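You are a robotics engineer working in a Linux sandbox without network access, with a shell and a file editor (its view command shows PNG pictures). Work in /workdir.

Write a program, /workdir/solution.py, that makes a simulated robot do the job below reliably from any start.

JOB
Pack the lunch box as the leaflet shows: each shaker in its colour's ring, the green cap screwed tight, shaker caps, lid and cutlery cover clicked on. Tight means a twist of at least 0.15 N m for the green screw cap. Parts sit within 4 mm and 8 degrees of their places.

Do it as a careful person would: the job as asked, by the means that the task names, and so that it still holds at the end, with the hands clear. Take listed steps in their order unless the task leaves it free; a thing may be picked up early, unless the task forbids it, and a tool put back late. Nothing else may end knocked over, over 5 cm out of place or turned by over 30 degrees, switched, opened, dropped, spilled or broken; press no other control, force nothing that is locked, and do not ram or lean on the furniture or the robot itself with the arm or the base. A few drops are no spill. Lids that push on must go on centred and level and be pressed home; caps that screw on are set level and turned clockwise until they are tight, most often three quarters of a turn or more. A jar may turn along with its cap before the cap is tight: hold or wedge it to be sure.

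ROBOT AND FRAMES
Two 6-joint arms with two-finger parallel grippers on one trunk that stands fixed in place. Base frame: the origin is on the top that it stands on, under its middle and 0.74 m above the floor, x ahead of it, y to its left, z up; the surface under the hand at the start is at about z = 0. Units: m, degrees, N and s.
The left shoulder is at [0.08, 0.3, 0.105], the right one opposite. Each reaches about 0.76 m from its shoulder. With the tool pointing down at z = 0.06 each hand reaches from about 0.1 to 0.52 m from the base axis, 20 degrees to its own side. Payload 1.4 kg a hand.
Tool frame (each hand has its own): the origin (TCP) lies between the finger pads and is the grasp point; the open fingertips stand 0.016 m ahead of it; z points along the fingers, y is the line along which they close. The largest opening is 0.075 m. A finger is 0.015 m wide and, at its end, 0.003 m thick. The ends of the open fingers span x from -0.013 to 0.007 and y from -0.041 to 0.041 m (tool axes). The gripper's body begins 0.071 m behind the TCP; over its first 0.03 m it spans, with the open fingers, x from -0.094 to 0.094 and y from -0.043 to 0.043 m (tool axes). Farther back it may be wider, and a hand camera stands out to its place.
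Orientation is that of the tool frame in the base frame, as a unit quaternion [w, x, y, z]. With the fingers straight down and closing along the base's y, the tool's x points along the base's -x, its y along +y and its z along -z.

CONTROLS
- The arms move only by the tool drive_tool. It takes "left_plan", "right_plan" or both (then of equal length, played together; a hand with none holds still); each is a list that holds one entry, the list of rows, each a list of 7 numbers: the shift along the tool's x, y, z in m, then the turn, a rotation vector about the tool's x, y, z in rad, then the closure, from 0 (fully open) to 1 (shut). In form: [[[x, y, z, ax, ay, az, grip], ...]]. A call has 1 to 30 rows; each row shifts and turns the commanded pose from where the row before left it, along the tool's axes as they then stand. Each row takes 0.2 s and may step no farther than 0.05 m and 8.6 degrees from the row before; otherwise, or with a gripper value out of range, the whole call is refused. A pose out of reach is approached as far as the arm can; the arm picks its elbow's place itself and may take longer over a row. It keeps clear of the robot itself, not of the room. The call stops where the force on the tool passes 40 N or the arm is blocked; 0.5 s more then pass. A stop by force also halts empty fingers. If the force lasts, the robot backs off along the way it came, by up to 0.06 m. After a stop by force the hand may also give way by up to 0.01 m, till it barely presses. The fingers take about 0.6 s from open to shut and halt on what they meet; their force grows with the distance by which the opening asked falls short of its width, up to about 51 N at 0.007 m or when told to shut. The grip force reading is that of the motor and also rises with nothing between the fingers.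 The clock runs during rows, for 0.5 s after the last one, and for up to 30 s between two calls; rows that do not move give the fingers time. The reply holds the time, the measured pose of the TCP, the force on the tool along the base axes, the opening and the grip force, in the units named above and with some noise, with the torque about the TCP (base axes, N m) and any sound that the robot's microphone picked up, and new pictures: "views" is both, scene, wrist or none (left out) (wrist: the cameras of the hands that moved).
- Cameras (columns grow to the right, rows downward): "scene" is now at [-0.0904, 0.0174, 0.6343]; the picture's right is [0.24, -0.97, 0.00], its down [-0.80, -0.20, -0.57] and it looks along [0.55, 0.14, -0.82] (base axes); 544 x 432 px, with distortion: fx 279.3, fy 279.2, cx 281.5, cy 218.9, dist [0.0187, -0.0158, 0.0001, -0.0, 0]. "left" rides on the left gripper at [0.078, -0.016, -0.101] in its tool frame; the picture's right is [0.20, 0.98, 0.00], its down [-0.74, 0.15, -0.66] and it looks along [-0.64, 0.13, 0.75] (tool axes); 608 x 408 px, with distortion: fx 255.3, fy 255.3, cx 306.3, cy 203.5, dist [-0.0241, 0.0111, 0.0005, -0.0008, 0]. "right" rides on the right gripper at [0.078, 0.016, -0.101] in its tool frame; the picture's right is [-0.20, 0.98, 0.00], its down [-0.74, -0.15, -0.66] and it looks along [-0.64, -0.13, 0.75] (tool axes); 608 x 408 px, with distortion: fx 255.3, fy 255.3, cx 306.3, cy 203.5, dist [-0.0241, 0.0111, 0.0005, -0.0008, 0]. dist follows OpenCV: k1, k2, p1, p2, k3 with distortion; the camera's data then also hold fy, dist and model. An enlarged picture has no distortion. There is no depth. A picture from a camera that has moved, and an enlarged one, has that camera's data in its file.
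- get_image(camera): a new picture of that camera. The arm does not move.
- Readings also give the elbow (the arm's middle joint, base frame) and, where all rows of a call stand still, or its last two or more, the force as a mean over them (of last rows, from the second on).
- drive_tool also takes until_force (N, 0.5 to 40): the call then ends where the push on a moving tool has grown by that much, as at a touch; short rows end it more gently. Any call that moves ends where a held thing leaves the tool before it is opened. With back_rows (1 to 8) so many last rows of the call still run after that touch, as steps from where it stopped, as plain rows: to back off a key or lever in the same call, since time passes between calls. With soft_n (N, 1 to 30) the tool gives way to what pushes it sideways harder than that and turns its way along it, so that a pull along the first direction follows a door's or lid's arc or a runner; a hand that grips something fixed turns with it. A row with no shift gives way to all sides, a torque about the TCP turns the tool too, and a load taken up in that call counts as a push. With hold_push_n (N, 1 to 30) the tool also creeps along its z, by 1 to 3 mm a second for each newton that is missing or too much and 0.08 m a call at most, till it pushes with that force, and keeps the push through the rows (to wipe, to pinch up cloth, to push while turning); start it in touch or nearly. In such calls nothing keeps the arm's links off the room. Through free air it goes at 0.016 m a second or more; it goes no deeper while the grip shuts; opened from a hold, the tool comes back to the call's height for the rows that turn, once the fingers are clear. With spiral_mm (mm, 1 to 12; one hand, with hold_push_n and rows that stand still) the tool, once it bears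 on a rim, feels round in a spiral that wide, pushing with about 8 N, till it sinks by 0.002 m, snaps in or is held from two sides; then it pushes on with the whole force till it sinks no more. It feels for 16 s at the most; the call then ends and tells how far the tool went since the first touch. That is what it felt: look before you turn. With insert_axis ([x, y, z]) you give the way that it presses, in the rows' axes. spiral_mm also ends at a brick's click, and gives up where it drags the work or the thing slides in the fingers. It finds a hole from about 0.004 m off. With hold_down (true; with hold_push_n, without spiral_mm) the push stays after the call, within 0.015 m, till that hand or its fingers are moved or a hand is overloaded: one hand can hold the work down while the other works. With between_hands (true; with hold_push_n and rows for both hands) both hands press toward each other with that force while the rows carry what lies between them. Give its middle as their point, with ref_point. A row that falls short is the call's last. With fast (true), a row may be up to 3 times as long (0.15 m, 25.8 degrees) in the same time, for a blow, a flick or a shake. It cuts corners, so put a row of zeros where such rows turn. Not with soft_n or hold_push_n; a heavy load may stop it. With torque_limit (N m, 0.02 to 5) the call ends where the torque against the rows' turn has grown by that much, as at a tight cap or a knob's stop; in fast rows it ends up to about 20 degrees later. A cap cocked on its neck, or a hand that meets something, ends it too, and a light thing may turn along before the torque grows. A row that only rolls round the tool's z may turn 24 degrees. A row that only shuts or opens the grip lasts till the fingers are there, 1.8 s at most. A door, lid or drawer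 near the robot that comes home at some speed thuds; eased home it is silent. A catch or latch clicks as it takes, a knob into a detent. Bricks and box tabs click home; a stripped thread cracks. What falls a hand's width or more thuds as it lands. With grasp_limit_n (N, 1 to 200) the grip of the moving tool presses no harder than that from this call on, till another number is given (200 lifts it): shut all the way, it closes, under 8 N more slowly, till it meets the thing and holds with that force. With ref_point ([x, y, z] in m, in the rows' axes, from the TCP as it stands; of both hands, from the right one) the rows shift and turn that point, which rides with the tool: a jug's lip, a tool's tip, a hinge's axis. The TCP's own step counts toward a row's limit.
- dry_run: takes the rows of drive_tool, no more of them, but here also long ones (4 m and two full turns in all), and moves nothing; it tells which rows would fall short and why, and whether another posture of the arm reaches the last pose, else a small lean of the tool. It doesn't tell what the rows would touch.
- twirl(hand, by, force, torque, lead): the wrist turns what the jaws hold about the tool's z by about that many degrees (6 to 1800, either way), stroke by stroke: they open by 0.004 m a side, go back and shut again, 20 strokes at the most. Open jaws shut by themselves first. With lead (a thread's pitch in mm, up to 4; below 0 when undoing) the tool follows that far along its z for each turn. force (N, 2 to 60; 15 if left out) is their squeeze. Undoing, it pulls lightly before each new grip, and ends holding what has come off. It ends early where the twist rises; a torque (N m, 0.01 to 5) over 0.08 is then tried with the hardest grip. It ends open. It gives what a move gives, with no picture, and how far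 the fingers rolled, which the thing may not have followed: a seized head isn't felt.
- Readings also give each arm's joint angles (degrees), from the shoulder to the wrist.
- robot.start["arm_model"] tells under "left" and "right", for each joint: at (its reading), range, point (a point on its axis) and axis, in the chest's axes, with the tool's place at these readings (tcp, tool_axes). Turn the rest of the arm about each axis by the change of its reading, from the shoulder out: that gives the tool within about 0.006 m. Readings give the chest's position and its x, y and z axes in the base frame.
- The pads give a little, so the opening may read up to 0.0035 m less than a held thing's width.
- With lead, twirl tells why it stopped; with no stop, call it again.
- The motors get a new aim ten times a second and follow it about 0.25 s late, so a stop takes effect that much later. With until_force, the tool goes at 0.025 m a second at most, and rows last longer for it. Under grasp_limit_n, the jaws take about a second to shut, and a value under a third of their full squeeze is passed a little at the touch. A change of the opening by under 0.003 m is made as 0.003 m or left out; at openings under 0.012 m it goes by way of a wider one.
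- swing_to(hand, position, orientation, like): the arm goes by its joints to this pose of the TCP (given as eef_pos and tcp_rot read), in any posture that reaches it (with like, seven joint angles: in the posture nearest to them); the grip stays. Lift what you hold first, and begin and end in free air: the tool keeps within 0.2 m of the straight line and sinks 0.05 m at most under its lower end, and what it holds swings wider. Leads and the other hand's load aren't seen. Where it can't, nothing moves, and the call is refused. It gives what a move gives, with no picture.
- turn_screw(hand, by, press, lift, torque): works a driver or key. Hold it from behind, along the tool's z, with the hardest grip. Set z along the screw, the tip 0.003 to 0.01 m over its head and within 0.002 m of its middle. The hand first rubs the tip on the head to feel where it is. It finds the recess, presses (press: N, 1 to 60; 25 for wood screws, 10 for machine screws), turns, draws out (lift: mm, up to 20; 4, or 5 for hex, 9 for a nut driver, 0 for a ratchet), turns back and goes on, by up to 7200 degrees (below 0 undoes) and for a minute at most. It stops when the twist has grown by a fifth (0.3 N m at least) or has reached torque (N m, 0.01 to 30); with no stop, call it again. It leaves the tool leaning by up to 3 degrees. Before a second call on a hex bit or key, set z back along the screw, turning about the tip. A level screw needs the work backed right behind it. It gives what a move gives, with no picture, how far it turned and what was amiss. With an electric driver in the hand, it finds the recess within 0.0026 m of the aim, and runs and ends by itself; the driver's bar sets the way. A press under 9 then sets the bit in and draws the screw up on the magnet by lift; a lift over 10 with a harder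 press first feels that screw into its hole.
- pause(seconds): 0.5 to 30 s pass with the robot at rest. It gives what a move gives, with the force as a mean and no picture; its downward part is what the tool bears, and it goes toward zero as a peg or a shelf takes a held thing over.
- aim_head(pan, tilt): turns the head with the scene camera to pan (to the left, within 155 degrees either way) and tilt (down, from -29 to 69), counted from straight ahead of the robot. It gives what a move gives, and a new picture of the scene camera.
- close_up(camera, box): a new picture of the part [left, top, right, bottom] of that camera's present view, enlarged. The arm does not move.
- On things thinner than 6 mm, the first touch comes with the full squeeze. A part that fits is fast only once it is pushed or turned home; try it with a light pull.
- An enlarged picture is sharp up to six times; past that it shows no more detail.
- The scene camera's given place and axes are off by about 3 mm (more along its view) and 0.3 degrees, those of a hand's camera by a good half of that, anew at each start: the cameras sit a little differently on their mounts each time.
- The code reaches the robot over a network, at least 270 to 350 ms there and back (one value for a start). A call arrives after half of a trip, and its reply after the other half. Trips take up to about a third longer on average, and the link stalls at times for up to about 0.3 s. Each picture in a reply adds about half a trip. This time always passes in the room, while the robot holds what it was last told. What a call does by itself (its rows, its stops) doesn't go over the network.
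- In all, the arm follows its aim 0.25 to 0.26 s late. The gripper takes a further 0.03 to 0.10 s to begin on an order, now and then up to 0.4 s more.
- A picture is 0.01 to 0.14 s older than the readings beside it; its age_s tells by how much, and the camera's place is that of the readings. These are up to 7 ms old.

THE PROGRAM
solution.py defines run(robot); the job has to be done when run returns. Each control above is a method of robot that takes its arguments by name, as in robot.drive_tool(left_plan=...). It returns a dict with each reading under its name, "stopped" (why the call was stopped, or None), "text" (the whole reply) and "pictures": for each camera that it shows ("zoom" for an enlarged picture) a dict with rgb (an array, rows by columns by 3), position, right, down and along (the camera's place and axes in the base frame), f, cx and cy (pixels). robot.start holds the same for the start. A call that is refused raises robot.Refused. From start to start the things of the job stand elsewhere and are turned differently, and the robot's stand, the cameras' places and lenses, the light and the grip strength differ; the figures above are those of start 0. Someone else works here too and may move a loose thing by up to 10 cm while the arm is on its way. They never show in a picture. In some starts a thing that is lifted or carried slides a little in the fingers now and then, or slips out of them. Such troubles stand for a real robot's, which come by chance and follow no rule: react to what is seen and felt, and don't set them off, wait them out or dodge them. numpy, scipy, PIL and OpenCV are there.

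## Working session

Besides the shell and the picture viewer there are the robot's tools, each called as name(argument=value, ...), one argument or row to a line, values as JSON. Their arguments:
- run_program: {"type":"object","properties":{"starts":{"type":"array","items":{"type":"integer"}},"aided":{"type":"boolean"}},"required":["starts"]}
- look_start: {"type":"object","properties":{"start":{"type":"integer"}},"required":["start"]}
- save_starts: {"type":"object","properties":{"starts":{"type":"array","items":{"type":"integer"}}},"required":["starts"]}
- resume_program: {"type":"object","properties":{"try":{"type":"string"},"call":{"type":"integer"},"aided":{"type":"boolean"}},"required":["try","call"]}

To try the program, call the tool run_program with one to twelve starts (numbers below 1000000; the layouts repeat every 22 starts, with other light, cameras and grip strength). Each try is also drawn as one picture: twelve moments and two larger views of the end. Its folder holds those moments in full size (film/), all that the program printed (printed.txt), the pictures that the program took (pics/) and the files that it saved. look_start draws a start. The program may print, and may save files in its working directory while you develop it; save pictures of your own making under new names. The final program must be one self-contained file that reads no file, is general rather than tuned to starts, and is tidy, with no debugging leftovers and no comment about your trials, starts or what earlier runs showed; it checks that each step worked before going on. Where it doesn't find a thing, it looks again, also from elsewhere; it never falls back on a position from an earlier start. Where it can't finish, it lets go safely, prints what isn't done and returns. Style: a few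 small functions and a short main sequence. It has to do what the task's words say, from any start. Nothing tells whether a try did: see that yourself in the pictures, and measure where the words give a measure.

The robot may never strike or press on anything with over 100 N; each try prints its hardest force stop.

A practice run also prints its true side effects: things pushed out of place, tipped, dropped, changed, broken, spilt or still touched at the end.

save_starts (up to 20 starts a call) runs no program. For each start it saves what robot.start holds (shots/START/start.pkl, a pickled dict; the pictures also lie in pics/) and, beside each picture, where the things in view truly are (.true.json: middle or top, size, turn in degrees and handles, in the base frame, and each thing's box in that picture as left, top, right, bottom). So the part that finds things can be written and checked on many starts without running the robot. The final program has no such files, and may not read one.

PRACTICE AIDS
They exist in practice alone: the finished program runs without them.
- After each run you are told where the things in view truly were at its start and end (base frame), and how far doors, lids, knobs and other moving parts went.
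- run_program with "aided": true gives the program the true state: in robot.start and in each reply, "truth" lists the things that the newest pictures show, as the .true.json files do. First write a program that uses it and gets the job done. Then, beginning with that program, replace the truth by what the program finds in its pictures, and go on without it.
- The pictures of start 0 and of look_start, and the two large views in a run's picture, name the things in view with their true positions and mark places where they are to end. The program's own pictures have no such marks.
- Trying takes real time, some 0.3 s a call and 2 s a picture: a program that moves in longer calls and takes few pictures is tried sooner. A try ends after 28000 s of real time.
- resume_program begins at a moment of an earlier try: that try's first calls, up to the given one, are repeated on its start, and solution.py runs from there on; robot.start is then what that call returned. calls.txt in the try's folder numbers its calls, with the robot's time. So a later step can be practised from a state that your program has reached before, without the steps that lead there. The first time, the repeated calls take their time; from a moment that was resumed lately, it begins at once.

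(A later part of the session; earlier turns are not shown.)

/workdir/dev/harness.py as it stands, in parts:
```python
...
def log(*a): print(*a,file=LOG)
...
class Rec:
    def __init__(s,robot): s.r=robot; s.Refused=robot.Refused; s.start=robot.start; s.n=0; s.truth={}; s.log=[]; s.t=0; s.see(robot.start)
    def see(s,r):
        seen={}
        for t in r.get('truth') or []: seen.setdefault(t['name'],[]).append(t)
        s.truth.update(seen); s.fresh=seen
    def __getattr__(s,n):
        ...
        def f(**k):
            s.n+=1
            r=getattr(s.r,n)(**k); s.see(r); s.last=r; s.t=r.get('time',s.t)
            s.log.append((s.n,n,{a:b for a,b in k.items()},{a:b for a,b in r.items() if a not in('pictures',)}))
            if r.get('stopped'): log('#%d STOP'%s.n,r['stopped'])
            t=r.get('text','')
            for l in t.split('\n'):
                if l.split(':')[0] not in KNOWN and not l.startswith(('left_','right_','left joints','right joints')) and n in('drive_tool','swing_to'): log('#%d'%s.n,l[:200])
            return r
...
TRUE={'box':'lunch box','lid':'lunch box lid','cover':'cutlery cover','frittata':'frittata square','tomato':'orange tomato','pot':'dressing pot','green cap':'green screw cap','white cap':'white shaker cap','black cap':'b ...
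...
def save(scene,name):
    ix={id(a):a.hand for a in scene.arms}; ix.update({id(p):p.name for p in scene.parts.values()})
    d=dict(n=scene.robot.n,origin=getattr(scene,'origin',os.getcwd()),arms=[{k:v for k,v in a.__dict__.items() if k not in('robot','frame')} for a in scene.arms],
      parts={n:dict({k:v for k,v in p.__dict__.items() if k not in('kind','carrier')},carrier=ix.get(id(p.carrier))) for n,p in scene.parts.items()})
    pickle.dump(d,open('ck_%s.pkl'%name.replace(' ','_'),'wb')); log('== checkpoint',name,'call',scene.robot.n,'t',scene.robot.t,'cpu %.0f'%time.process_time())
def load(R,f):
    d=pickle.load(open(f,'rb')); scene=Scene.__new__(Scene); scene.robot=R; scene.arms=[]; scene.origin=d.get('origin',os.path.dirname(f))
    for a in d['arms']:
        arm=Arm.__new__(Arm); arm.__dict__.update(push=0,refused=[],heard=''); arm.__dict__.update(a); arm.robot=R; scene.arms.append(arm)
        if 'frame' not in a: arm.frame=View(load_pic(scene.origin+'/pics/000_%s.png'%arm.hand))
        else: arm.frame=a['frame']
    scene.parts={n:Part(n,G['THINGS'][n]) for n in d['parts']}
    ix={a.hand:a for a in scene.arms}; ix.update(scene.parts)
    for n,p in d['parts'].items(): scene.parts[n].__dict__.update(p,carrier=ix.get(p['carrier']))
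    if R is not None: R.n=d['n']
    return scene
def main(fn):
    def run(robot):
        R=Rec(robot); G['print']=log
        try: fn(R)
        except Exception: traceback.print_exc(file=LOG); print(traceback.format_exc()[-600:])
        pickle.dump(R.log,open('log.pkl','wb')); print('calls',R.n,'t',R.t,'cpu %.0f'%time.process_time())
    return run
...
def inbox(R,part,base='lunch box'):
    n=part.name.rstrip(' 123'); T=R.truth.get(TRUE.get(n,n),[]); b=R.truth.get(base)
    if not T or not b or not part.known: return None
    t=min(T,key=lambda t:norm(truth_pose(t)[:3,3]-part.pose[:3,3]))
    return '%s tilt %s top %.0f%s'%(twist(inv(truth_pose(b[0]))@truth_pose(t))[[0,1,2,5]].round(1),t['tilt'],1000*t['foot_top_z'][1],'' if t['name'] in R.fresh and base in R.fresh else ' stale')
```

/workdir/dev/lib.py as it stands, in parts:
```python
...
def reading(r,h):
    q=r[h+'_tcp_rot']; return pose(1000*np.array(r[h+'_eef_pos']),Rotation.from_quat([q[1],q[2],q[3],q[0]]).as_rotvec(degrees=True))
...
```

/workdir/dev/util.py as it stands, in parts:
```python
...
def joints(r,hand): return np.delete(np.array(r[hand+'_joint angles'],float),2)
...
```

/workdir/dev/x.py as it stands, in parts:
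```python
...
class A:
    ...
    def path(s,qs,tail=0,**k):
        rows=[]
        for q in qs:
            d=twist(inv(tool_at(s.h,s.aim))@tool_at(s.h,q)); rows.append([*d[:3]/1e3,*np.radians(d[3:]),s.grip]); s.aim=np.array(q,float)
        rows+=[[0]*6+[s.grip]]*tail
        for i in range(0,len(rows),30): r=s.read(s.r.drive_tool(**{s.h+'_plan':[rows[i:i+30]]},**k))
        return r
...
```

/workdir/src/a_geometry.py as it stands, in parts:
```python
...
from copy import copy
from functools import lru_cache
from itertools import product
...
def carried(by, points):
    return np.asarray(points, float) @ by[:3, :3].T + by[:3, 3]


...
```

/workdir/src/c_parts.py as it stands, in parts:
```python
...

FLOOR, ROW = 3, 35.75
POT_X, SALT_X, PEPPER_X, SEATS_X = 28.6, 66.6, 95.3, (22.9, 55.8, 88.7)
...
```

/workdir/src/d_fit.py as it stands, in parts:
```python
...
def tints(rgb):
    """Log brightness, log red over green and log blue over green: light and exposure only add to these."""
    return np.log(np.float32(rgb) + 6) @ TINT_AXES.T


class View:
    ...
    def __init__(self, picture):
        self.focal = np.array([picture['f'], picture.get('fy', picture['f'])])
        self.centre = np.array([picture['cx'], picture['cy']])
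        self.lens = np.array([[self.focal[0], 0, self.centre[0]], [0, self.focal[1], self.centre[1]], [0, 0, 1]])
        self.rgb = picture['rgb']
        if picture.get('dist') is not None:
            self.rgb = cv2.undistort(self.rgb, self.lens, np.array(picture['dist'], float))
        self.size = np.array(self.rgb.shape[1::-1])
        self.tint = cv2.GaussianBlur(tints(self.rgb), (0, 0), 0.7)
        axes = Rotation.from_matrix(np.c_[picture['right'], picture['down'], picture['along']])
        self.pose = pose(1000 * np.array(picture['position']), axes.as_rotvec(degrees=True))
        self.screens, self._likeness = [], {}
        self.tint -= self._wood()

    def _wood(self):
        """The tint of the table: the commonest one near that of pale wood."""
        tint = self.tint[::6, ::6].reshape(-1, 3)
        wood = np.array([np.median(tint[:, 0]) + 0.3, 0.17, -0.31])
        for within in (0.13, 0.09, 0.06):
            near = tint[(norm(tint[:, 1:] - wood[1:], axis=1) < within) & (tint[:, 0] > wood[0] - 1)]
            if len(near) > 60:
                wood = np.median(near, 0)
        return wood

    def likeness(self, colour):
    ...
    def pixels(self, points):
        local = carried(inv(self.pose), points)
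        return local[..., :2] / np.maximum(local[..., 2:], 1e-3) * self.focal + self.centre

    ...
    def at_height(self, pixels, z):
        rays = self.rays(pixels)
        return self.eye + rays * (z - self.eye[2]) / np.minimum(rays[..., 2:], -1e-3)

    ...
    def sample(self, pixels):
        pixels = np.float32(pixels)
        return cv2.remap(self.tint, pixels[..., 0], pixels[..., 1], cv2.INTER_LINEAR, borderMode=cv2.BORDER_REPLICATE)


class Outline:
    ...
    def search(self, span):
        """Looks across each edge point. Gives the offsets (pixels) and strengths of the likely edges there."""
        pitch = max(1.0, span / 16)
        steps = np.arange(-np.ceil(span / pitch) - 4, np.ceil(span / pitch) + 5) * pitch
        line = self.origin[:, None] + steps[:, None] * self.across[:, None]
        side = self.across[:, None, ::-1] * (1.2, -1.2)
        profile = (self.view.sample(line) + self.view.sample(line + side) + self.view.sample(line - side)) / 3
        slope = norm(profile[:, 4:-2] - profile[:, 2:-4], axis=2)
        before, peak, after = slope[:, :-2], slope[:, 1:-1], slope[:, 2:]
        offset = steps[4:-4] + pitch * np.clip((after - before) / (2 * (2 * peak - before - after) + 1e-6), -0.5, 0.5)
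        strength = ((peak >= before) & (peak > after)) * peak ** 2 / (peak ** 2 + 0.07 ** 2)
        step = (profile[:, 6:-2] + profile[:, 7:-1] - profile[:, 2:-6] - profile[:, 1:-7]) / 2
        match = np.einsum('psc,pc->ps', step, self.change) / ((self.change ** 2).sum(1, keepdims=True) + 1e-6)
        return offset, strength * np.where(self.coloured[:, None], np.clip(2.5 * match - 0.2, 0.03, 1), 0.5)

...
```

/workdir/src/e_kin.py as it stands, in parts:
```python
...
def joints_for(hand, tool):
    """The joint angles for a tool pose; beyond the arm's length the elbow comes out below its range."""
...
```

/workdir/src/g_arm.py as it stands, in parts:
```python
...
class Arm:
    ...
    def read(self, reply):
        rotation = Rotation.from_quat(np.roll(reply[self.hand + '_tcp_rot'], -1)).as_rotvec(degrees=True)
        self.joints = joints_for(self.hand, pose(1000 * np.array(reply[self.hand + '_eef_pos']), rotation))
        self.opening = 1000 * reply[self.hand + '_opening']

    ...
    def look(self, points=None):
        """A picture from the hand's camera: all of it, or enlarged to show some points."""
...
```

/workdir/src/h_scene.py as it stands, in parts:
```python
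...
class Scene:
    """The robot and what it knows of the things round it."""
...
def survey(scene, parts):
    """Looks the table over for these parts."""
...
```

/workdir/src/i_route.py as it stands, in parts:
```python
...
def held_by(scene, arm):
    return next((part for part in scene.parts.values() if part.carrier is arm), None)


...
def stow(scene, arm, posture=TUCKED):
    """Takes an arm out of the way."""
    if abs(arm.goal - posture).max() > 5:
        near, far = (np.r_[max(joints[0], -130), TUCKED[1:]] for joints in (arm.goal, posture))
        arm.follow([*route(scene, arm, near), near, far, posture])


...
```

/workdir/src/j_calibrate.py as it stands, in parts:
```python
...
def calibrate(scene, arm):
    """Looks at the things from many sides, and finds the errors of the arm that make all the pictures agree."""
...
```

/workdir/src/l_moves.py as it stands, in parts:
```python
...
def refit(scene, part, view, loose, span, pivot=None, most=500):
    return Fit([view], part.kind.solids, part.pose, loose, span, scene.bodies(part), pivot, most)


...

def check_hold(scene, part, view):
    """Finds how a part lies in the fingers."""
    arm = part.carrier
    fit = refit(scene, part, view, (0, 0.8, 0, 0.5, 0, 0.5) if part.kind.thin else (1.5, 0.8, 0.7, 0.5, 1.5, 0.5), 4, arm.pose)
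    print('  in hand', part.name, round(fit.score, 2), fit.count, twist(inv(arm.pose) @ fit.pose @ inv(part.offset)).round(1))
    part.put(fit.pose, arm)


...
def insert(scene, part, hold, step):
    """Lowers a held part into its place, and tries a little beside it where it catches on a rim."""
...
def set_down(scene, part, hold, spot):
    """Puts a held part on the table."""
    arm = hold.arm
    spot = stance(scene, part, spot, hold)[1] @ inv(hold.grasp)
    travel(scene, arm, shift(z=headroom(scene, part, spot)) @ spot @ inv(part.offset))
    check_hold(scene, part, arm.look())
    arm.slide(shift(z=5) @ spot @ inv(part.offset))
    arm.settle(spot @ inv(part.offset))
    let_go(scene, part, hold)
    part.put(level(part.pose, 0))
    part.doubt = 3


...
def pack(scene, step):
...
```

resume_program(
  try="014_start9",
  call=81,
  aided=true,
)

```text
start 9: the program ran to its end; ended at 902 s after 314 calls; force stops 0; side effects: none; picture: runs/017_start9/film.png
truly, at the start (base frame, m): lunch box middle [0.302, 0.268, 0.021], turned -90.0 degrees; long divider middle [0.459, 0.253, 0.024], turned -94.0 degrees; short divider middle [0.415, 0.256, 0.024], turned -94.0 degrees; ice pack middle [0.126, -0.133, 0.018], turned 95.0 degrees; frittata square middle [0.306, -0.04, 0.015], turned 69.0 degrees; frittata square middle [0.389, -0.046, 0.021], turned -124.0 degrees; orange tomato middle [0.475, 0.117, 0.012], turned 4.0 degrees; orange tomato middle [0.244, 0.095, 0.012], turned 142.0 degrees; orange tomato middle [0.278, -0.147, 0.012], turned -122.0 degrees; dressing pot middle [0.149, 0.156, 0.022], turned -137.0 degrees; salt shaker middle [0.092, 0.092, 0.022], turned -87.0 degrees; pepper shaker middle [0.619,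 0.02, 0.022], turned -162.0 degrees; travel fork middle [0.401, 0.498, 0.016], turned -68.0 degrees; travel spoon middle [0.45, 0.517, 0.016], turned -68.0 degrees; green screw cap middle [0.326, 0.059, 0.008], turned 21.0 degrees; white shaker cap middle [0.1, -0.023, 0.006], turned -53.0 degrees
truly, at the end (base frame, m): lunch box middle [0.302, 0.268, 0.021], turned -90.0 degrees; long divider middle [0.302, 0.268, 0.022], turned -90.0 degrees; short divider middle [0.301, 0.268, 0.022], turned 0.0 degrees; ice pack middle [0.337, 0.323, 0.022], turned -90.0 degrees; frittata square middle [0.265, 0.296, 0.019], turned -89.0 degrees; orange tomato middle [0.266, 0.179, 0.016], turned -141.0 degrees; orange tomato middle [0.265, 0.213, 0.016], turned 97.0 degrees; orange tomato middle [0.265, 0.245, 0.016], turned -32.0 degrees; dressing pot middle [0.337, 0.239, 0.026], turned 163.0 degrees; salt shaker middle [0.338, 0.201, 0.026], turned -14.0 degrees; pepper shaker middle [0.619, 0.02, 0.022], turned -162.0 degrees; green screw cap middle [0.326, 0.059, 0.008], turned 21.0 degrees; white shaker cap middle [0.1, -0.023, 0.006], turned -53.0 degrees; black shaker cap middle [0.471, -0.109, 0.006], turned 9.0 degrees; divider holder middle [0.437, 0.254, 0.009], turned -94.0 degrees; frittata plate middle [0.41, 0.007, 0.003], turned -91.0 degrees
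Traceback (most recent call last):
  File "/workdir/dev/harness.py", line 55, in run
    try: fn(R)
         ~~^^^
  File "solution.py", line 10, in run
    try: pack(scene,step)
         ~~~~^^^^^^^^^^^^
  File "/workdir/src/l_moves.py", line 229, in pack
    hold, spot = plan(scene, part, base.pose @ step.offset)
                                   ~~~~~~~~~~^~~~~~~~~~~~~
ValueError: matmul: Input operand 0 does not have enough dimensions (has 0, gufunc core with signature (n?,k),(k,m?)->(n?,m?) requires 1)

calls 395 t 901.3 cpu 18
```

```bash
cd /workdir; grep -v "^    at\|checkpoint" runs/017_start9/log.txt | cut -c1-150 | sed 's/  */ /g' | head -130
```

```text
--- long divider # 81
plan long divider 0.7 ('left', 0) None 0.5 0.2
 side view (np.float64(0.5576718243596879), (40, 0, 70)) (np.float64(1.6670597003625987), (0, 0, 0))
 locate long divider 0.92 290 [ 0.1 0.9 -1.9 0. -0.2 -0.1]
 grasp long divider [ 1.1 0.4 1.2 -0.2 0.2 0. ] opening 2.6 3
 in hand long divider 0.96 99 [ 0. 0.9 0. 0.3 -0. -0.1]
 locate box 0.89 587 [ 2.1 -0.1 -0. -0.2 -0.2 0.1]
 down [ 0. 0.2 -0. 0.1 -0. 0.2]
 side view (np.float64(0.4352612186437967), (40, 0, 0)) (np.float64(2.3171816003897963), (0, 0, 0))
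 locate box 0.82 797 [-0.1 -0.4 0.3 -0.5 -0.1 0.1]
 verify long divider 0.94 323 [ 0.2 0.3 -0.7 -0.3 0.1 -0.1]
 TRUE [0. 0. 4. 0.] tilt 0 top 40
--- short divider # 109
plan short divider 0.4 ('left', 0) None 0.4 0.0
 side view (np.float64(0.38909009198035166), (40, 0, 0)) (np.float64(0.6789257013153586), (0, 0, 0))
 locate short divider 0.98 186 [-0. 1.6 -0.1 0. 0. 0.1]
 grasp short divider [-1.2 -0.2 0.1 -0.1 0.1 -0.1] opening 2.1 3
 in hand short divider 0.92 169 [ 0. -0.1 0. 0.5 -0. -0.3]
 locate box 0.85 888 [-0. 0.2 0.1 0. 0.2 0.1]
 down [-0.3 0.4 1.2 0.4 0.3 -0.2]
 side view (np.float64(0.3833825392525607), (40, 0, 0)) (np.float64(1.0195625928247367), (0, 0, 0))
 locate box 0.84 844 [ 0.1 0. 0. -0. 0. 0.1]
 verify short divider 0.91 212 [-1.7 0.7 -0.2 0.5 0. -0.2]
 TRUE [ 0. -1. 4. 90.] tilt 1 top 40
--- frittata 1 # 141
plan frittata 1 4.5 ('left', 12) None 0.0 4.0
 locate frittata 1 0.99 125 [ 1.2 -2.1 1.3 -1.2 2.4 -0.1]
 grasp frittata 1 [ 2.5 -1.4 6.1 -0.3 0.5 -0. ] opening 42.6 43
 in hand frittata 1 0.98 91 [ 1.1 0. -2. 0.3 -2.6 -0.3]
 locate box 0.92 460 [-1. -0.5 -0.1 0.1 0. -0.3]
 down [-0.2 0.9 -0.5 0. 0. -0. ]
 locate box 0.92 808 [-0. 0.2 -0.1 0.2 -0.1 0.1]
 verify frittata 1 1.0 122 [-3. 1.2 0.9 0.1 -0.1 -1.1]
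 TRUE [-78. -38. 4. 89.] tilt 0 top 34
--- frittata 2 # 166
plan frittata 2 4.0 ('left', 0) None 0.0 3.9
 locate frittata 2 0.94 122 [-0.6 -0.1 3.2 0.6 -0.5 -0.8]
 grasp frittata 2 [-0.1 -1. 3.7 -0.1 0.4 0.1] opening 42.2 43
 in hand frittata 2 0.98 96 [ 0.2 0. 0.4 0.2 -0.1 -0.1]
 locate box 0.88 606 [ 0.9 0.3 0.2 0.1 -0.1 0.2]
 down [-0.9 1. -0. 0.4 -0.2 0.3]
 locate box 0.91 691 [-0.3 -0. 0.2 0. -0.1 -0. ]
 verify frittata 2 0.93 82 [-2.4 0.9 0.9 0.1 -0.1 0.5]
 TRUE [-28. -37. 4. 1.] tilt 0 top 34
--- ice pack # 192
plan ice pack 12.0 ('right', 0) [200. 40. 120.] 0.3 3.6
 locate ice pack 0.91 174 [ 1.5 -1.1 -0.6 0. 0. -0.3]
 grasp ice pack [ 1.4 -0.3 1.3 -0. 0.1 -0.1] opening 45.900000000000006 46
 in hand ice pack 0.99 152 [-0.5 -0.2 1.3 -0.1 -0.7 -0.4]
plan ice pack 3.6 ('left', 0) None 0.0 3.6
 locate ice pack 1.0 174 [-2.2 -0.3 0. 0. -0. -0.1]
 grasp ice pack [ 0.5 -1. 2.8 -0.3 0.2 -0.2] opening 46.1 46
 in hand ice pack 0.99 154 [-0.1 0.2 -1.3 0.3 0.6 -0.1]
 locate box 0.9 638 [ 0.7 -0.2 -0.1 0. -0.1 -0.2]
 down [ 0.4 1.3 0.4 0.2 0. -0. ]
 locate box 0.9 798 [-0.2 0. -0.2 0. 0.1 -0. ]
 verify ice pack 0.78 167 [-0.5 0.9 -0.5 0.4 0.6 -0.2]
 TRUE [-55. 35. 4. 0.] tilt 0 top 40
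--- tomato 1 # 235
plan tomato 1 3.2 ('left', -12) None 0.0 0.9
 locate tomato 1 1.0 45 [-2.1 -0.8 -1.9 0. -0. -0. ]
 grasp tomato 1 [-1.5 -0.5 1.8 0.1 0.2 -0.1] opening 23.400000000000002 24
 in hand tomato 1 1.0 40 [ 0.2 1.4 -0.2 -0.1 -0.1 -0.1]
 locate box 0.9 488 [ 0.1 -0.2 -1. -0.2 -0.2 -0. ]
 down [ 0.2 -1.6 -0.9 -0.1 0. -0.1]
 locate box 0.87 492 [ 0.2 -0. 0. -0.1 -0.2 -0.1]
 verify tomato 1 0.96 46 [ 0. -1.2 1.6 0.1 -0. -0. ]
 TRUE [ 23. -37. 4. 58.] tilt 1 top 29
--- tomato 2 # 257
plan tomato 2 0.8 ('left', 0) None 0.0 0.8
 locate tomato 2 1.0 50 [ 3.2 -1.9 -3.2 0. 0. -0. ]
 grasp tomato 2 [ 0.6 -0.3 1.5 -0.1 -0.1 -0. ] opening 22.599999999999998 24
 in hand tomato 2 0.98 41 [ 0.5 1.3 -0.2 -0.1 -0. -0.1]
 locate box 0.82 747 [ 0.3 0.4 0.2 -0.1 0.2 0.1]
 down [-0.6 0. -0.3 0.3 0.2 -0. ]
 locate box 0.85 726 [-0.4 0. 0. -0. 0. 0. ]
 verify tomato 2 1.0 49 [-0.7 -1.1 1.5 0.1 -0. 0. ]
 TRUE [ 55. -37. 1. -173.] tilt 12 top 31
--- tomato 3 # 282
plan tomato 3 1.8 ('left', 0) None 0.4 1.4
 locate tomato 3 1.0 50 [-0.3 -2. -2.6 0. 0. 0. ]
 grasp tomato 3 [-0.2 -1.8 4.3 0.4 0.2 -0. ] opening 22.599999999999998 24
 in hand tomato 3 0.94 39 [ 1.5 -0.2 0. 0. 0.1 0. ]
 locate box 0.9 572 [-0.3 -0.5 0.2 0.1 -0.1 0.1]
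 down [-0.4 -0.6 -0.6 0.1 -0.3 -0. ]
 locate box 0.9 596 [-0.1 -0.1 0.1 0. -0. -0. ]
 verify tomato 3 1.0 40 [ 0.2 0.4 0.8 0. 0. -0. ]
 TRUE [ 89. -36. 0. -51.] tilt 90 top 32
--- pepper shaker # 310
plan pepper shaker 19.6 ('right', 45) None 9.0 3.1
 search pepper shaker 0.28 149 None
TROUBLE the pepper shaker is not where it was
 TRUE None
--- salt shaker # 315
plan salt shaker 0.0 ('left', 0) None 0.0 0.0
 locate salt shaker 0.71 128 [ 2.9 -4.5 0.1 -0. 0. 0. ]
 grasp salt shaker [ 2.3 -0.5 1.6 -0.1 0.5 -0.1] opening 18.700000000000003 20
 in hand salt shaker 0.91 79 [-1.3 0.2 -0.8 -0.3 0.7 -0. ]
 locate box 0.8 822 [ 0.3 0.9 -0.4 0. 0.1 0.1]
 down [-1.1 0.2 7.2 0.3 -0.1 -0.1]
 in hand salt shaker 0.91 79 [ 0.4 -0.2 -0.4 -0.1 0.4 0. ]
 locate box 0.81 814 [ 0.2 -0.4 0.1 0. 0.1 -0. ]
 down [-0.2 0.3 6.8 0.2 -0.5 0.1]
 in hand salt shaker 0.91 77 [ 0.7 0.1 -0.6 -0.1 4. -0. ]
 locate box 0.81 803 [-0.3 -0.1 -0.1 -0. -0.1 -0. ]
 down [-0.5 -0. -2.3 0.3 0. 0.1]
 locate box 0.78 763 [-0.2 0.2 -0.2 0.1 -0. -0. ]
 verify salt shaker 0.9 100 [-0. -0.7 1.2 -0.1 0.2 -0. ]
 TRUE [67. 36. 4. 76.] tilt 0 top 47
--- pot # 367
plan pot 1.9 ('left', 0) None 0.0 1.9
 locate pot 0.91 324 [ 1.2 -0.9 -0. -0. 0. -0. ]
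 grasp pot [ 0.9 0.4 1.3 -0.4 0.2 -0.2] opening 39.4 40
 in hand pot 0.97 290 [ 0.2 1. -0.1 0.9 0.4 -0. ]
 locate box 0.73 427 [ 0.1 -0.2 0.6 -0.3 0.3 -0.2]
 down [0.4 0.3 0.6 0.4 0. 0. ]
 locate box 0.75 526 [-0.4 -0.2 -0. -0.2 0.1 0. ]
 verify pot 0.9 295 [-0.5 -0.2 2.2 -0.1 0.2 0. ]
 TRUE [ 29. 35. 4. -107.] tilt 0 top 48
--- black cap # 395
Traceback (most recent call last):
 File "/workdir/dev/harness.py", line 55, in run
 try: fn(R)
 ~~^^^
 File "solution.py", line 10, in run
 try: pack(scene,step)
 ~~~~^^^^^^^^^^^^
 File "/workdir/src/l_moves.py", line 229, in pack
 hold, spot = plan(scene, part, base.pose @ step.offset)
 ~~~~~~~~~~^~~~~~~~~~~~~
```

```bash
cd /workdir; cat > dev/calls.py <<'E'
import sys; sys.path.insert(0,'/workdir/dev')
from lib import *
d,h,a,b=sys.argv[1],sys.argv[2],int(sys.argv[3]),int(sys.argv[4]); names=sys.argv[5:]
for n,name,k,r in pickle.load(open('runs/%s/log.pkl'%d,'rb')):
    if a<=n<=b and h+'_eef_pos' in r:
        T=[' '.join('%d'%round(1000*v) for v in t['centre'])+' y%d t%d'%(t['yaw'],t['tilt']) for t in r.get('truth') or [] if t['name'] in names]
        print(n,name[:5],len(k.get(h+'_plan',[[]])[0]),(1000*np.array(r[h+'_eef_pos'])).round(1),np.delete(r[h+'_joint angles'],2),r[h+'_contact_force'],r[h+'_moment'][2],round(1000*r[h+'_opening'],1),'|'.join(T))
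E
python3 dev/calls.py 017_start9 left 143 153; python3 dev/calls.py 017_start9 left 329 336 'salt shaker' 'lunch box';  python3 dev/calls.py 017_start9 left 356 364 'salt shaker' 'lunch box'; python3 dev/mont.py 3 1 $(ls runs/017_start9/pics/*right.png | tail -1) runs/017_start9/fits/*pepper* $(ls runs/017_start9/fits/*salt* | head -4)
```

```text
144 drive 2 [384.5 -38.9  68. ] [46.1 48.9 47.2 73.6 92.4 10.1] [2.3, -2.1, 1.0] -0.01 58.1 
145 drive 6 [387.4 -39.5  71.7] [45.9 49.9 44.5 75.2 92.1  9.6] [2.3, -1.0, 1.1] -0.02 58.1 
146 drive 6 [387.6 -40.1  68.5] [46.  50.8 43.6 75.7 92.4  9.6] [3.4, -2.1, 1.9] -0.03 58.1 
147 drive 6 [387.7 -40.8  68.8] [46.  50.8 43.5 75.6 92.3 10.1] [3.1, -2.2, 0.8] -0.06 58.1 
148 drive 6 [388.3 -42.3  70.5] [46.1 50.8 43.2 75.5 92.5 10. ] [2.4, -2.1, 0.4] -0.01 58.1 
149 drive 4 [386.5 -41.3  36. ] [46.3 50.4 51.9 68.3 92.8 10.2] [3.7, -3.9, 0.7] -0.06 58.1 
150 drive 3 [387.5 -42.6  31.9] [46.3 50.3 52.9 66.9 92.8 10.2] [3.4, -3.9, 0.8] -0.04 58.1 
151 drive 2 [387.9 -42.8  32.1] [46.3 50.2 52.9 66.8 92.8 10.2] [2.6, -2.2, 0.2] 0.0 42.6 
152 drive 5 [389.5 -44.3  70.6] [46.3 50.7 43.3 74.9 92.8 10.1] [-2.0, 2.7, -1.8] -0.02 42.6 
153 drive 25 [262.2 343.   85.4] [-14.2 -11.6 122.8  68.5 101.7  74.8] [0.5, 1.0, 0.2] -0.04 42.6 
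329 drive 6 [331.5 206.2  85.2] [16.4 14.2 97.8 69.2 89.6 16. ] [-0.2, 0.2, 1.1] -0.03 18.7 302 268 21 y-90 t0|334 205 76 y-13 t2
330 drive 6 [331.4 204.1  86.7] [16.6 14.1 97.6 69.3 89.3 16.1] [0.5, -0.4, 1.0] -0.02 18.7 302 268 21 y-90 t0|334 202 77 y-13 t2
331 drive 6 [331.  202.7  87.1] [17.  14.1 97.5 69.4 89.5 16.6] [-0.6, 0.2, -0.3] -0.04 18.7 302 268 21 y-90 t0|333 201 77 y-13 t2
332 drive 6 [333.1 202.8  86.3] [16.9 14.6 97.1 69.5 89.5 16.3] [0.6, 0.4, 1.3] -0.02 18.7 302 268 21 y-90 t0|335 201 77 y-13 t2
333 drive 6 [331.7 202.1  87.4] [17.1 14.2 97.3 69.4 89.7 16.6] [0.0, 0.8, 1.5] 0.0 18.7 302 268 21 y-90 t0|334 201 78 y-13 t2
334 drive 15 [331.3 201.9  45.3] [ 17.2  16.2 104.6  60.3  89.8  16.7] [0.9, 0.1, 3.4] 0.0 18.7 302 268 21 y-90 t0|333 201 36 y-13 t2
335 drive 5 [331.3 201.8  45. ] [ 17.2  16.2 104.6  60.2  89.8  16.7] [1.6, -0.4, 9.7] -0.02 18.7 302 268 21 y-90 t0|333 201 36 y-13 t2
336 drive 4 [331.2 201.8  44.9] [ 17.2  16.2 104.7  60.2  89.8  16.7] [2.4, 0.5, 12.8] -0.03 18.7 302 268 21 y-90 t0|333 201 36 y-13 t2
356 drive 6 [331.5 205.7  82.7] [ 17.   10.6 102.2  64.4  90.7  16.7] [0.8, 0.2, 0.3] -0.02 18.7 302 268 21 y-90 t0|334 204 74 y-14 t1
357 drive 6 [332.2 205.7  83.1] [ 17.   10.8 101.9  64.6  90.7  16.7] [-0.7, 0.1, 1.3] -0.05 18.7 302 268 21 y-90 t0|335 204 75 y-14 t1
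358 drive 6 [334.3 203.4  84.8] [ 17.2  11.1 101.   64.9  90.5  16.7] [-0.5, -0.1, 1.7] 0.0 18.7 302 268 21 y-90 t0|337 202 76 y-14 t1
359 drive 6 [334.6 202.8  83.9] [ 17.4  11.  101.4  64.4  90.6  16.6] [0.0, 0.0, 2.1] 0.03 18.7 302 268 21 y-90 t0|337 201 75 y-14 t1
360 drive 15 [334.6 201.8  40.6] [ 17.6  13.2 108.8  54.8  90.7  16.9] [0.1, 0.6, 0.9] -0.02 18.7 302 268 21 y-90 t0|337 201 32 y-14 t1
361 drive 5 [334.8 201.7  34.5] [ 17.6  13.6 109.6  53.5  90.8  16.9] [0.1, 0.1, 1.2] -0.03 18.7 302 268 21 y-90 t0|337 201 27 y-14 t1
362 drive 2 [334.8 201.9  33.6] [ 17.6  13.8 109.7  53.4  90.9  17.1] [-1.9, 1.1, 7.6] -0.04 18.7 302 268 21 y-90 t0|337 201 26 y-14 t1
363 drive 2 [335.2 203.5  34.1] [ 17.3  13.7 109.7  53.4  90.9  17.1] [0.9, -0.6, 4.0] 0.05 18.7 302 268 21 y-90 t0|337 201 26 y-14 t1
364 drive 2 [334.7 203.7  33.6] [ 17.3  13.7 109.8  53.4  90.9  17.1] [1.6, -0.7, 0.7] 0.02 24.6 302 268 21 y-90 t0|338 201 26 y-14 t0
```

View /workdir/tmp/a.png

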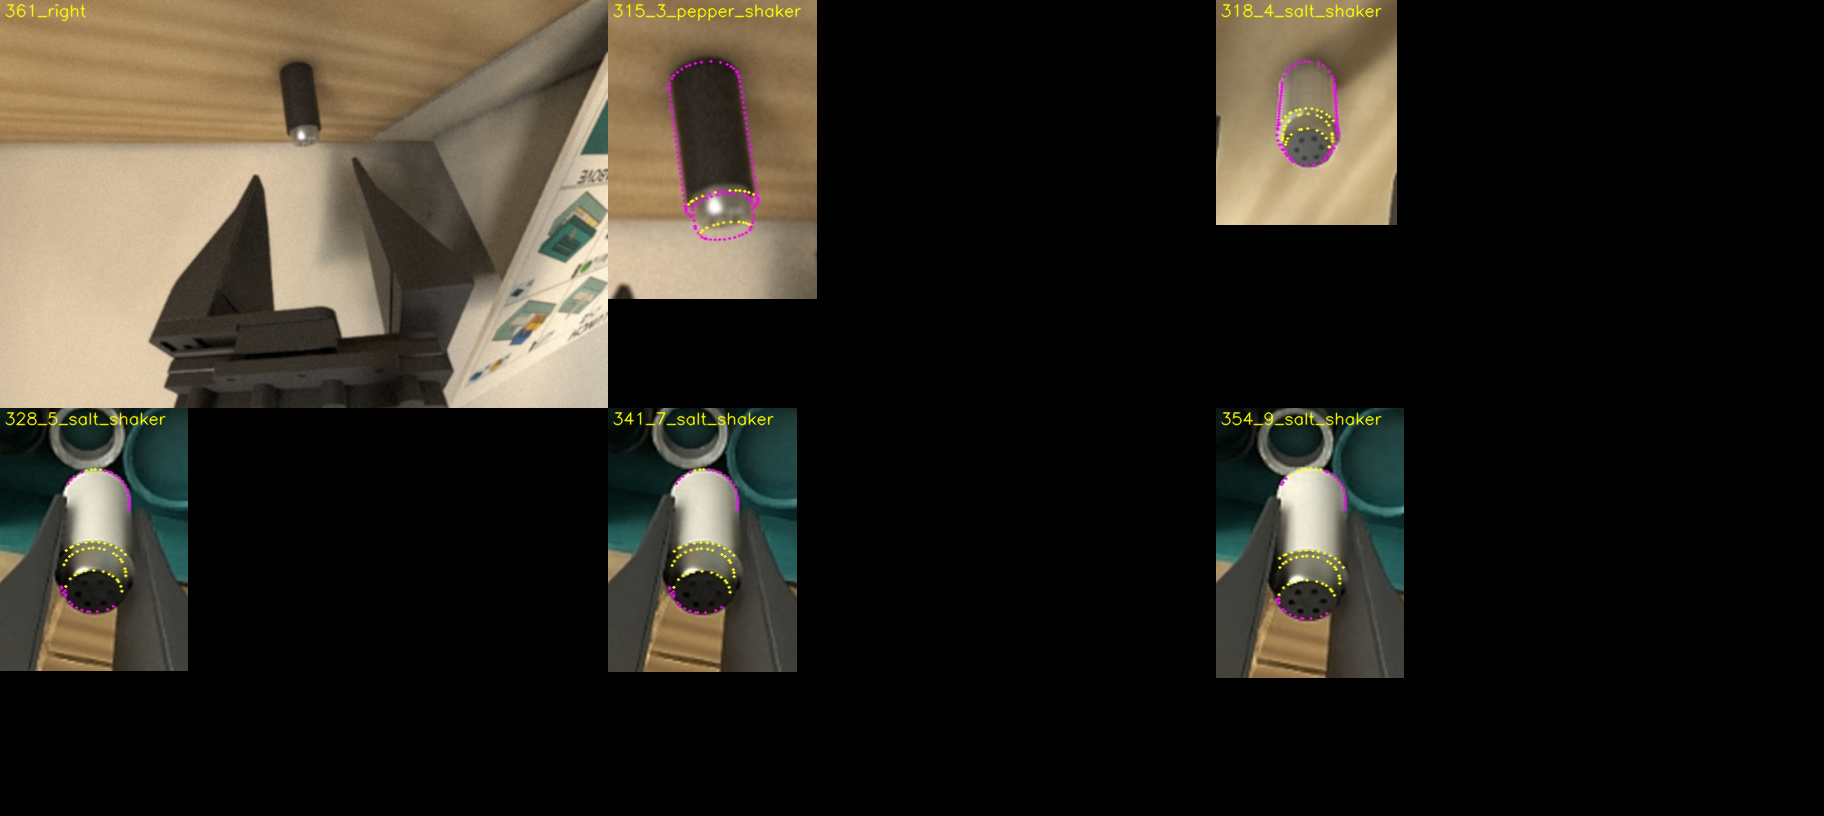

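```bash
cd /workdir; python3 - <<'E'
def sub(f,a,b,n=1):
    s=open(f).read(); assert a in s,(f,a); open(f,'w').write(s.replace(a,b,n))
f='src/d_fit.py'
sub(f,"        self.tint = cv2.GaussianBlur(tints(self.rgb), (0, 0), 0.7)\n","        self.smooth = cv2.GaussianBlur(np.float32(self.rgb), (0, 0), 0.7)\n")
sub(f,'''        self.screens, self._likeness = [], {}
        self.tint -= self._wood()

    def _wood(self):
        """The tint of the table: the commonest one near that of pale wood."""
        tint = self.tint[::6, ::6].reshape(-1, 3)
''','''        self.screens, self._likeness = [], {}

    @cached_property
    def tint(self):
        """The picture's tints less that of the table, which is the commonest one near that of pale wood."""
        whole = tints(self.smooth)
        ground = self.at_height(np.mgrid[:self.size[1]:6, :self.size[0]:6].transpose(1, 2, 0)[..., ::-1], 0)
        near = norm(ground - (250, 150, 0), axis=2) < 800
        tint = whole[::6, ::6][near | (near.mean() < 0.1)]
''')
sub(f,"        return wood\n","        return whole - np.float32(wood)\n")
sub(f,"cv2.remap(self.tint, pixels[..., 0]","cv2.remap(self.smooth, pixels[..., 0]")
sub(f,'''        profile = (self.view.sample(line) + self.view.sample(line + side) + self.view.sample(line - side)) / 3
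        slope = norm(profile[:, 4:-2] - profile[:, 2:-4], axis=2)
''','''        colours = (self.view.sample(line) + self.view.sample(line + side) + self.view.sample(line - side)) / 3
        profile = tints(colours)
        slope, contrast = (norm(values[:, 4:-2] - values[:, 2:-4], axis=2) for values in (colours, profile))
''')
sub(f,"strength = ((peak >= before) & (peak > after)) * peak ** 2 / (peak ** 2 + 0.07 ** 2)","strength = ((peak >= before) & (peak > after)) * (1 - 1 / (1 + (contrast[:, 1:-1] / 0.07) ** 2))")
sub('src/a_geometry.py',"import lru_cache","import cached_property, lru_cache")
sub('src/c_parts.py',"FLOOR, ROW = 3, 35.75","FLOOR, ROW = 3.6, 35.75")
f='src/l_moves.py'
sub(f,'''def check_hold(scene, part, view):
    """Finds how a part lies in the fingers."""
    arm = part.carrier
    fit = refit(scene, part, view, (0, 0.8, 0, 0.5, 0, 0.5) if part.kind.thin else (1.5, 0.8, 0.7, 0.5, 1.5, 0.5), 4, arm.pose)
''','''def check_hold(scene, part):
    """Finds how a part lies in the fingers."""
    arm = part.carrier
    view = arm.look(carried(part.pose, part.kind.hem) if part.kind.radius < 70 else None)
    fit = refit(scene, part, view, (0, 0.8, 0, 0.5, 0, 0.5) if part.kind.thin else (2.5, 0.8, 2.5, 1, 2, 1), 5, arm.pose)
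    scene.robot.keep(view, part, fit)
''')
sub(f,"        check_hold(scene, part, view)\n","        check_hold(scene, part)\n")
sub(f,"check_hold(scene, part, arm.look())","check_hold(scene, part)")
f='dev/harness.py'
sub(f,"    def see(s,r):","""    scene=None; kept=[]; lags=[]
    def keep(s,view,part,fit):
        v=copy(view); v.__dict__={k:x for k,x in v.__dict__.items() if k not in('smooth','tint','screens')}; v._likeness={}
        s.kept.append(dict(n=s.n,view=v,name=part.name,guess=fit.guess,pose=fit.pose,tool=part.carrier.pose,hand=part.carrier.hand,parts={n:p.pose for n,p in s.scene.parts.items() if p.known},truth=dict(s.fresh)))
    def see(s,r):""")
sub(f,"            if r.get('stopped')","""            if n=='drive_tool' and s.scene:
                for a in s.scene.arms:
                    if a.hand+'_plan' in k: s.lags.append((s.n,a.hand,a.joints.copy(),joints_for(a.hand,reading(r,a.hand)),a.aim.copy(),a.goal.copy(),a.sense.copy(),a.bias.copy(),a.push,len(k[a.hand+'_plan'][0])))
            if r.get('stopped')""")
sub(f,"pickle.dump(R.log,open('log.pkl','wb'));","pickle.dump(R.log,open('log.pkl','wb')); pickle.dump(R.lags,open('lags.pkl','wb')); pickle.dump([dict(k,view=k['view'].__dict__) for k in R.kept],open('kept.pkl','wb'));")
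sub(f,"    if R is not None: R.n=d['n']","    if R is not None: R.n=d['n']; R.scene=scene")
E
cat > solution.py <<'E'
import sys; sys.path.insert(0,'/workdir/dev')
from harness import *
@main
def run(R):
    scene=R.scene=Scene(R)
    for arm in scene.arms: stow(scene,arm,PARKED)
    survey(scene,scene.parts.values())
    for arm in scene.arms: calibrate(scene,arm)
    save(scene,'calibrated')
    for step in STEPS:
        log('---',step.part,'#',R.n)
        if not scene[step.part].known or not scene[step.base].known or (step.base!='box' and scene[step.base].carrier is None): continue
        try: pack(scene,step)
        except Trouble as e:
            log('TROUBLE',e)
            if any(held_by(scene,a) for a in scene.arms): break
        log('  TRUE',inbox(R,scene[step.part])); save(scene,step.part)
E
```

```text
(no output)
```

run_program(
  starts=[1,9,7,18],
  aided=true,
)

```text
start 1: the program ran to its end; ended at 436 s after 176 calls; force stops 0; side effects: none; picture: runs/018_start1/film.png
truly, at the start (base frame, m): lunch box middle [0.306, 0.266, 0.021], turned -87.0 degrees; long divider middle [0.487, 0.261, 0.024], turned -100.0 degrees; short divider middle [0.443, 0.268, 0.024], turned -100.0 degrees; ice pack middle [0.302, -0.003, 0.018], turned -110.0 degrees; frittata square middle [0.251, 0.101, 0.015], turned 41.0 degrees; frittata square middle [0.355, -0.144, 0.015], turned -114.0 degrees; orange tomato middle [0.418, 0.142, 0.012], turned -32.0 degrees; orange tomato middle [0.484, 0.101, 0.018], turned -19.0 degrees; orange tomato middle [0.375, -0.027, 0.018], turned -167.0 degrees; dressing pot middle [0.086, 0.125, 0.022], turned 34.0 degrees; salt shaker middle [0.285, -0.127, 0.022], turned 106.0 degrees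; pepper shaker middle [0.183, 0.112, 0.022], turned -82.0 degrees; travel fork middle [0.411, 0.468, 0.016], turned -91.0 degrees; travel spoon middle [0.464, 0.467, 0.016], turned -91.0 degrees; green screw cap middle [0.135, -0.139, 0.008], turned 99.0 degrees; white shaker cap middle [0.539, -0.104, 0.006], turned -162.0 degrees
truly, at the end (base frame, m): lunch box middle [0.306, 0.265, 0.021], turned -87.0 degrees; long divider middle [0.305, 0.265, 0.022], turned 93.0 degrees; short divider middle [0.306, 0.265, 0.022], turned -177.0 degrees; ice pack middle [0.302, -0.005, 0.018], turned -111.0 degrees; frittata square middle [0.269, 0.293, 0.019], turned -176.0 degrees; frittata square middle [0.445, -0.129, 0.015], turned -115.0 degrees; orange tomato middle [0.418, 0.142, 0.012], turned -32.0 degrees; orange tomato middle [0.484, 0.101, 0.018], turned -19.0 degrees; orange tomato middle [0.375, -0.027, 0.018], turned -167.0 degrees; dressing pot middle [0.086, 0.125, 0.022], turned 34.0 degrees; salt shaker middle [0.285, -0.127, 0.022], turned 106.0 degrees; pepper shaker middle [0.183, 0.112, 0.022], turned -82.0 degrees; green screw cap middle [0.135, -0.139, 0.008], turned 99.0 degrees; white shaker cap middle [0.539, -0.104, 0.006], turned -162.0 degrees; black shaker cap middle [0.208, -0.098, 0.006], turned 112.0 degrees; frittata plate middle [0.395, -0.009, 0.003], turned -87.0 degrees
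calls 176 t 435.6 cpu 37

start 9: the program ran to its end; ended at 852 s after 376 calls; force stops 0; side effects: none; picture: runs/018_start9/film.png
truly, at the start (base frame, m): lunch box middle [0.302, 0.268, 0.021], turned -90.0 degrees; long divider middle [0.459, 0.253, 0.024], turned -94.0 degrees; short divider middle [0.415, 0.256, 0.024], turned -94.0 degrees; ice pack middle [0.126, -0.133, 0.018], turned 95.0 degrees; frittata square middle [0.306, -0.04, 0.015], turned 69.0 degrees; frittata square middle [0.389, -0.046, 0.021], turned -124.0 degrees; orange tomato middle [0.475, 0.117, 0.012], turned 4.0 degrees; orange tomato middle [0.244, 0.095, 0.012], turned 142.0 degrees; orange tomato middle [0.278, -0.147, 0.012], turned -122.0 degrees; dressing pot middle [0.149, 0.156, 0.022], turned -137.0 degrees; salt shaker middle [0.092, 0.092, 0.022], turned -87.0 degrees; pepper shaker middle [0.619, 0.02, 0.022], turned -162.0 degrees; travel fork middle [0.401, 0.498, 0.016], turned -68.0 degrees; travel spoon middle [0.45, 0.517, 0.016], turned -68.0 degrees; green screw cap middle [0.326, 0.059, 0.008], turned 21.0 degrees; white shaker cap middle [0.1, -0.023, 0.006], turned -53.0 degrees
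truly, at the end (base frame, m): lunch box middle [0.301, 0.268, 0.021], turned -90.0 degrees; long divider middle [0.301, 0.267, 0.022], turned -90.0 degrees; short divider middle [0.301, 0.268, 0.022], turned 0.0 degrees; ice pack middle [0.336, 0.321, 0.022], turned -90.0 degrees; frittata square middle [0.264, 0.297, 0.019], turned -90.0 degrees; frittata square middle [0.266, 0.348, 0.019], turned 0.0 degrees; orange tomato middle [0.264, 0.179, 0.016], turned 24.0 degrees; orange tomato middle [0.266, 0.246, 0.016], turned 99.0 degrees; orange tomato middle [0.25, 0.227, 0.016], turned -152.0 degrees; dressing pot middle [0.313, 0.108, 0.02], turned -96.0 degrees; salt shaker middle [0.337, 0.201, 0.026], turned -12.0 degrees; travel fork middle [0.401, 0.498, 0.016], turned -68.0 degrees; travel spoon middle [0.45, 0.517, 0.016], turned -68.0 degrees; green screw cap middle [0.327, 0.058, 0.008], turned 21.0 degrees; white shaker cap middle [0.1, -0.023, 0.006], turned -53.0 degrees; black shaker cap middle [0.471, -0.109, 0.006], turned 9.0 degrees
calls 376 t 851.9 cpu 51

start 7: the program ran to its end; ended at 795 s after 355 calls; force stops 0; side effects: lb pepper is still touched; picture: runs/018_start7/film.png
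truly, at the start (base frame, m): lunch box middle [0.3, 0.132, 0.021], turned -91.0 degrees; long divider middle [0.487, 0.163, 0.024], turned -77.0 degrees; short divider middle [0.444, 0.153, 0.024], turned -77.0 degrees; ice pack middle [0.315, -0.055, 0.018], turned -90.0 degrees; frittata square middle [0.431, -0.011, 0.019], turned 37.0 degrees; frittata square middle [0.25, -0.063, 0.015], turned -98.0 degrees; orange tomato middle [0.576, -0.112, 0.012], turned -27.0 degrees; orange tomato middle [0.508, -0.128, 0.018], turned -76.0 degrees; orange tomato middle [0.362, -0.218, 0.012], turned -68.0 degrees; dressing pot middle [0.136, 0.048, 0.022], turned -99.0 degrees; salt shaker middle [0.252, -0.143, 0.022], turned 76.0 degrees; pepper shaker middle [0.542, -0.226, 0.022], turned -44.0 degrees; travel fork middle [0.428, 0.376, 0.016], turned -69.0 degrees; travel spoon middle [0.478, 0.395, 0.016], turned -69.0 degrees; green screw cap middle [0.148, 0.175, 0.008], turned -144.0 degrees; white shaker cap middle [0.114, -0.156, 0.006], turned -32.0 degrees
truly, at the end (base frame, m): lunch box middle [0.3, 0.132, 0.021], turned -91.0 degrees; long divider middle [0.3, 0.132, 0.022], turned -91.0 degrees; short divider middle [0.3, 0.133, 0.022], turned -1.0 degrees; ice pack middle [0.337, 0.188, 0.022], turned -91.0 degrees; frittata square middle [0.431, -0.013, 0.02], turned 40.0 degrees; frittata square middle [0.265, 0.217, 0.019], turned 180.0 degrees; orange tomato middle [0.264, 0.076, 0.016], turned 47.0 degrees; orange tomato middle [0.262, 0.043, 0.016], turned -121.0 degrees; orange tomato middle [0.261, 0.103, 0.019], turned 6.0 degrees; dressing pot middle [0.136, 0.048, 0.022], turned -99.0 degrees; salt shaker middle [0.252, -0.143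, 0.022], turned 76.0 degrees; pepper shaker middle [0.332, 0.035, 0.073], turned 39.0 degrees; green screw cap middle [0.148, 0.175, 0.008], turned -144.0 degrees; white shaker cap middle [0.114, -0.156, 0.006], turned -32.0 degrees; black shaker cap middle [0.186, -0.108, 0.006], turned 158.0 degrees; lunch box lid middle [0.248, 0.465, 0.02], turned -120.0 degrees
calls 355 t 794.9 cpu 46

start 18: the program ran to its end; ended at 599 s after 247 calls; force stops 0; side effects: lb tomato0 is still touched; picture: runs/018_start18/film.png
truly, at the start (base frame, m): lunch box middle [0.295, 0.193, 0.021], turned -92.0 degrees; long divider middle [0.489, 0.166, 0.024], turned -82.0 degrees; short divider middle [0.446, 0.16, 0.024], turned -82.0 degrees; ice pack middle [0.069, 0.138, 0.018], turned 163.0 degrees; frittata square middle [0.462, -0.159, 0.021], turned -57.0 degrees; frittata square middle [0.396, 0.026, 0.015], turned -103.0 degrees; orange tomato middle [0.074, -0.066, 0.012], turned 169.0 degrees; orange tomato middle [0.339, -0.24, 0.012], turned -149.0 degrees; orange tomato middle [0.392, -0.168, 0.018], turned -160.0 degrees; dressing pot middle [0.294, -0.132, 0.022], turned -131.0 degrees; salt shaker middle [0.178, -0.065, 0.022], turned -109.0 degrees; pepper shaker middle [0.098, -0.129, 0.022], turned -171.0 degrees; travel fork middle [0.415, 0.422, 0.016], turned -95.0 degrees; travel spoon middle [0.468, 0.418, 0.016], turned -95.0 degrees; green screw cap middle [0.182, -0.207, 0.008], turned -3.0 degrees; white shaker cap middle [0.464, -0.25, 0.006], turned -19.0 degrees
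truly, at the end (base frame, m): lunch box middle [0.294, 0.193, 0.021], turned -91.0 degrees; long divider middle [0.294, 0.193, 0.022], turned 89.0 degrees; short divider middle [0.293, 0.193, 0.022], turned 179.0 degrees; ice pack middle [0.329, 0.247, 0.022], turned 89.0 degrees; frittata square middle [0.257, 0.278, 0.019], turned 90.0 degrees; frittata square middle [0.256, 0.222, 0.019], turned 91.0 degrees; orange tomato middle [0.074, -0.066, 0.044], turned 169.0 degrees; orange tomato middle [0.339, -0.24, 0.012], turned -149.0 degrees; orange tomato middle [0.392, -0.168, 0.018], turned -160.0 degrees; dressing pot middle [0.294, -0.132, 0.022], turned -131.0 degrees; salt shaker middle [0.178, -0.065, 0.022], turned -109.0 degrees; pepper shaker middle [0.098, -0.129, 0.022], turned -171.0 degrees; travel fork middle [0.415, 0.422, 0.016], turned -95.0 degrees; green screw cap middle [0.182, -0.207, 0.008], turned -3.0 degrees; white shaker cap middle [0.464, -0.25, 0.006], turned -19.0 degrees; black shaker cap middle [0.288, 0.036, 0.006], turned -11.0 degrees
calls 247 t 598.8 cpu 42
```

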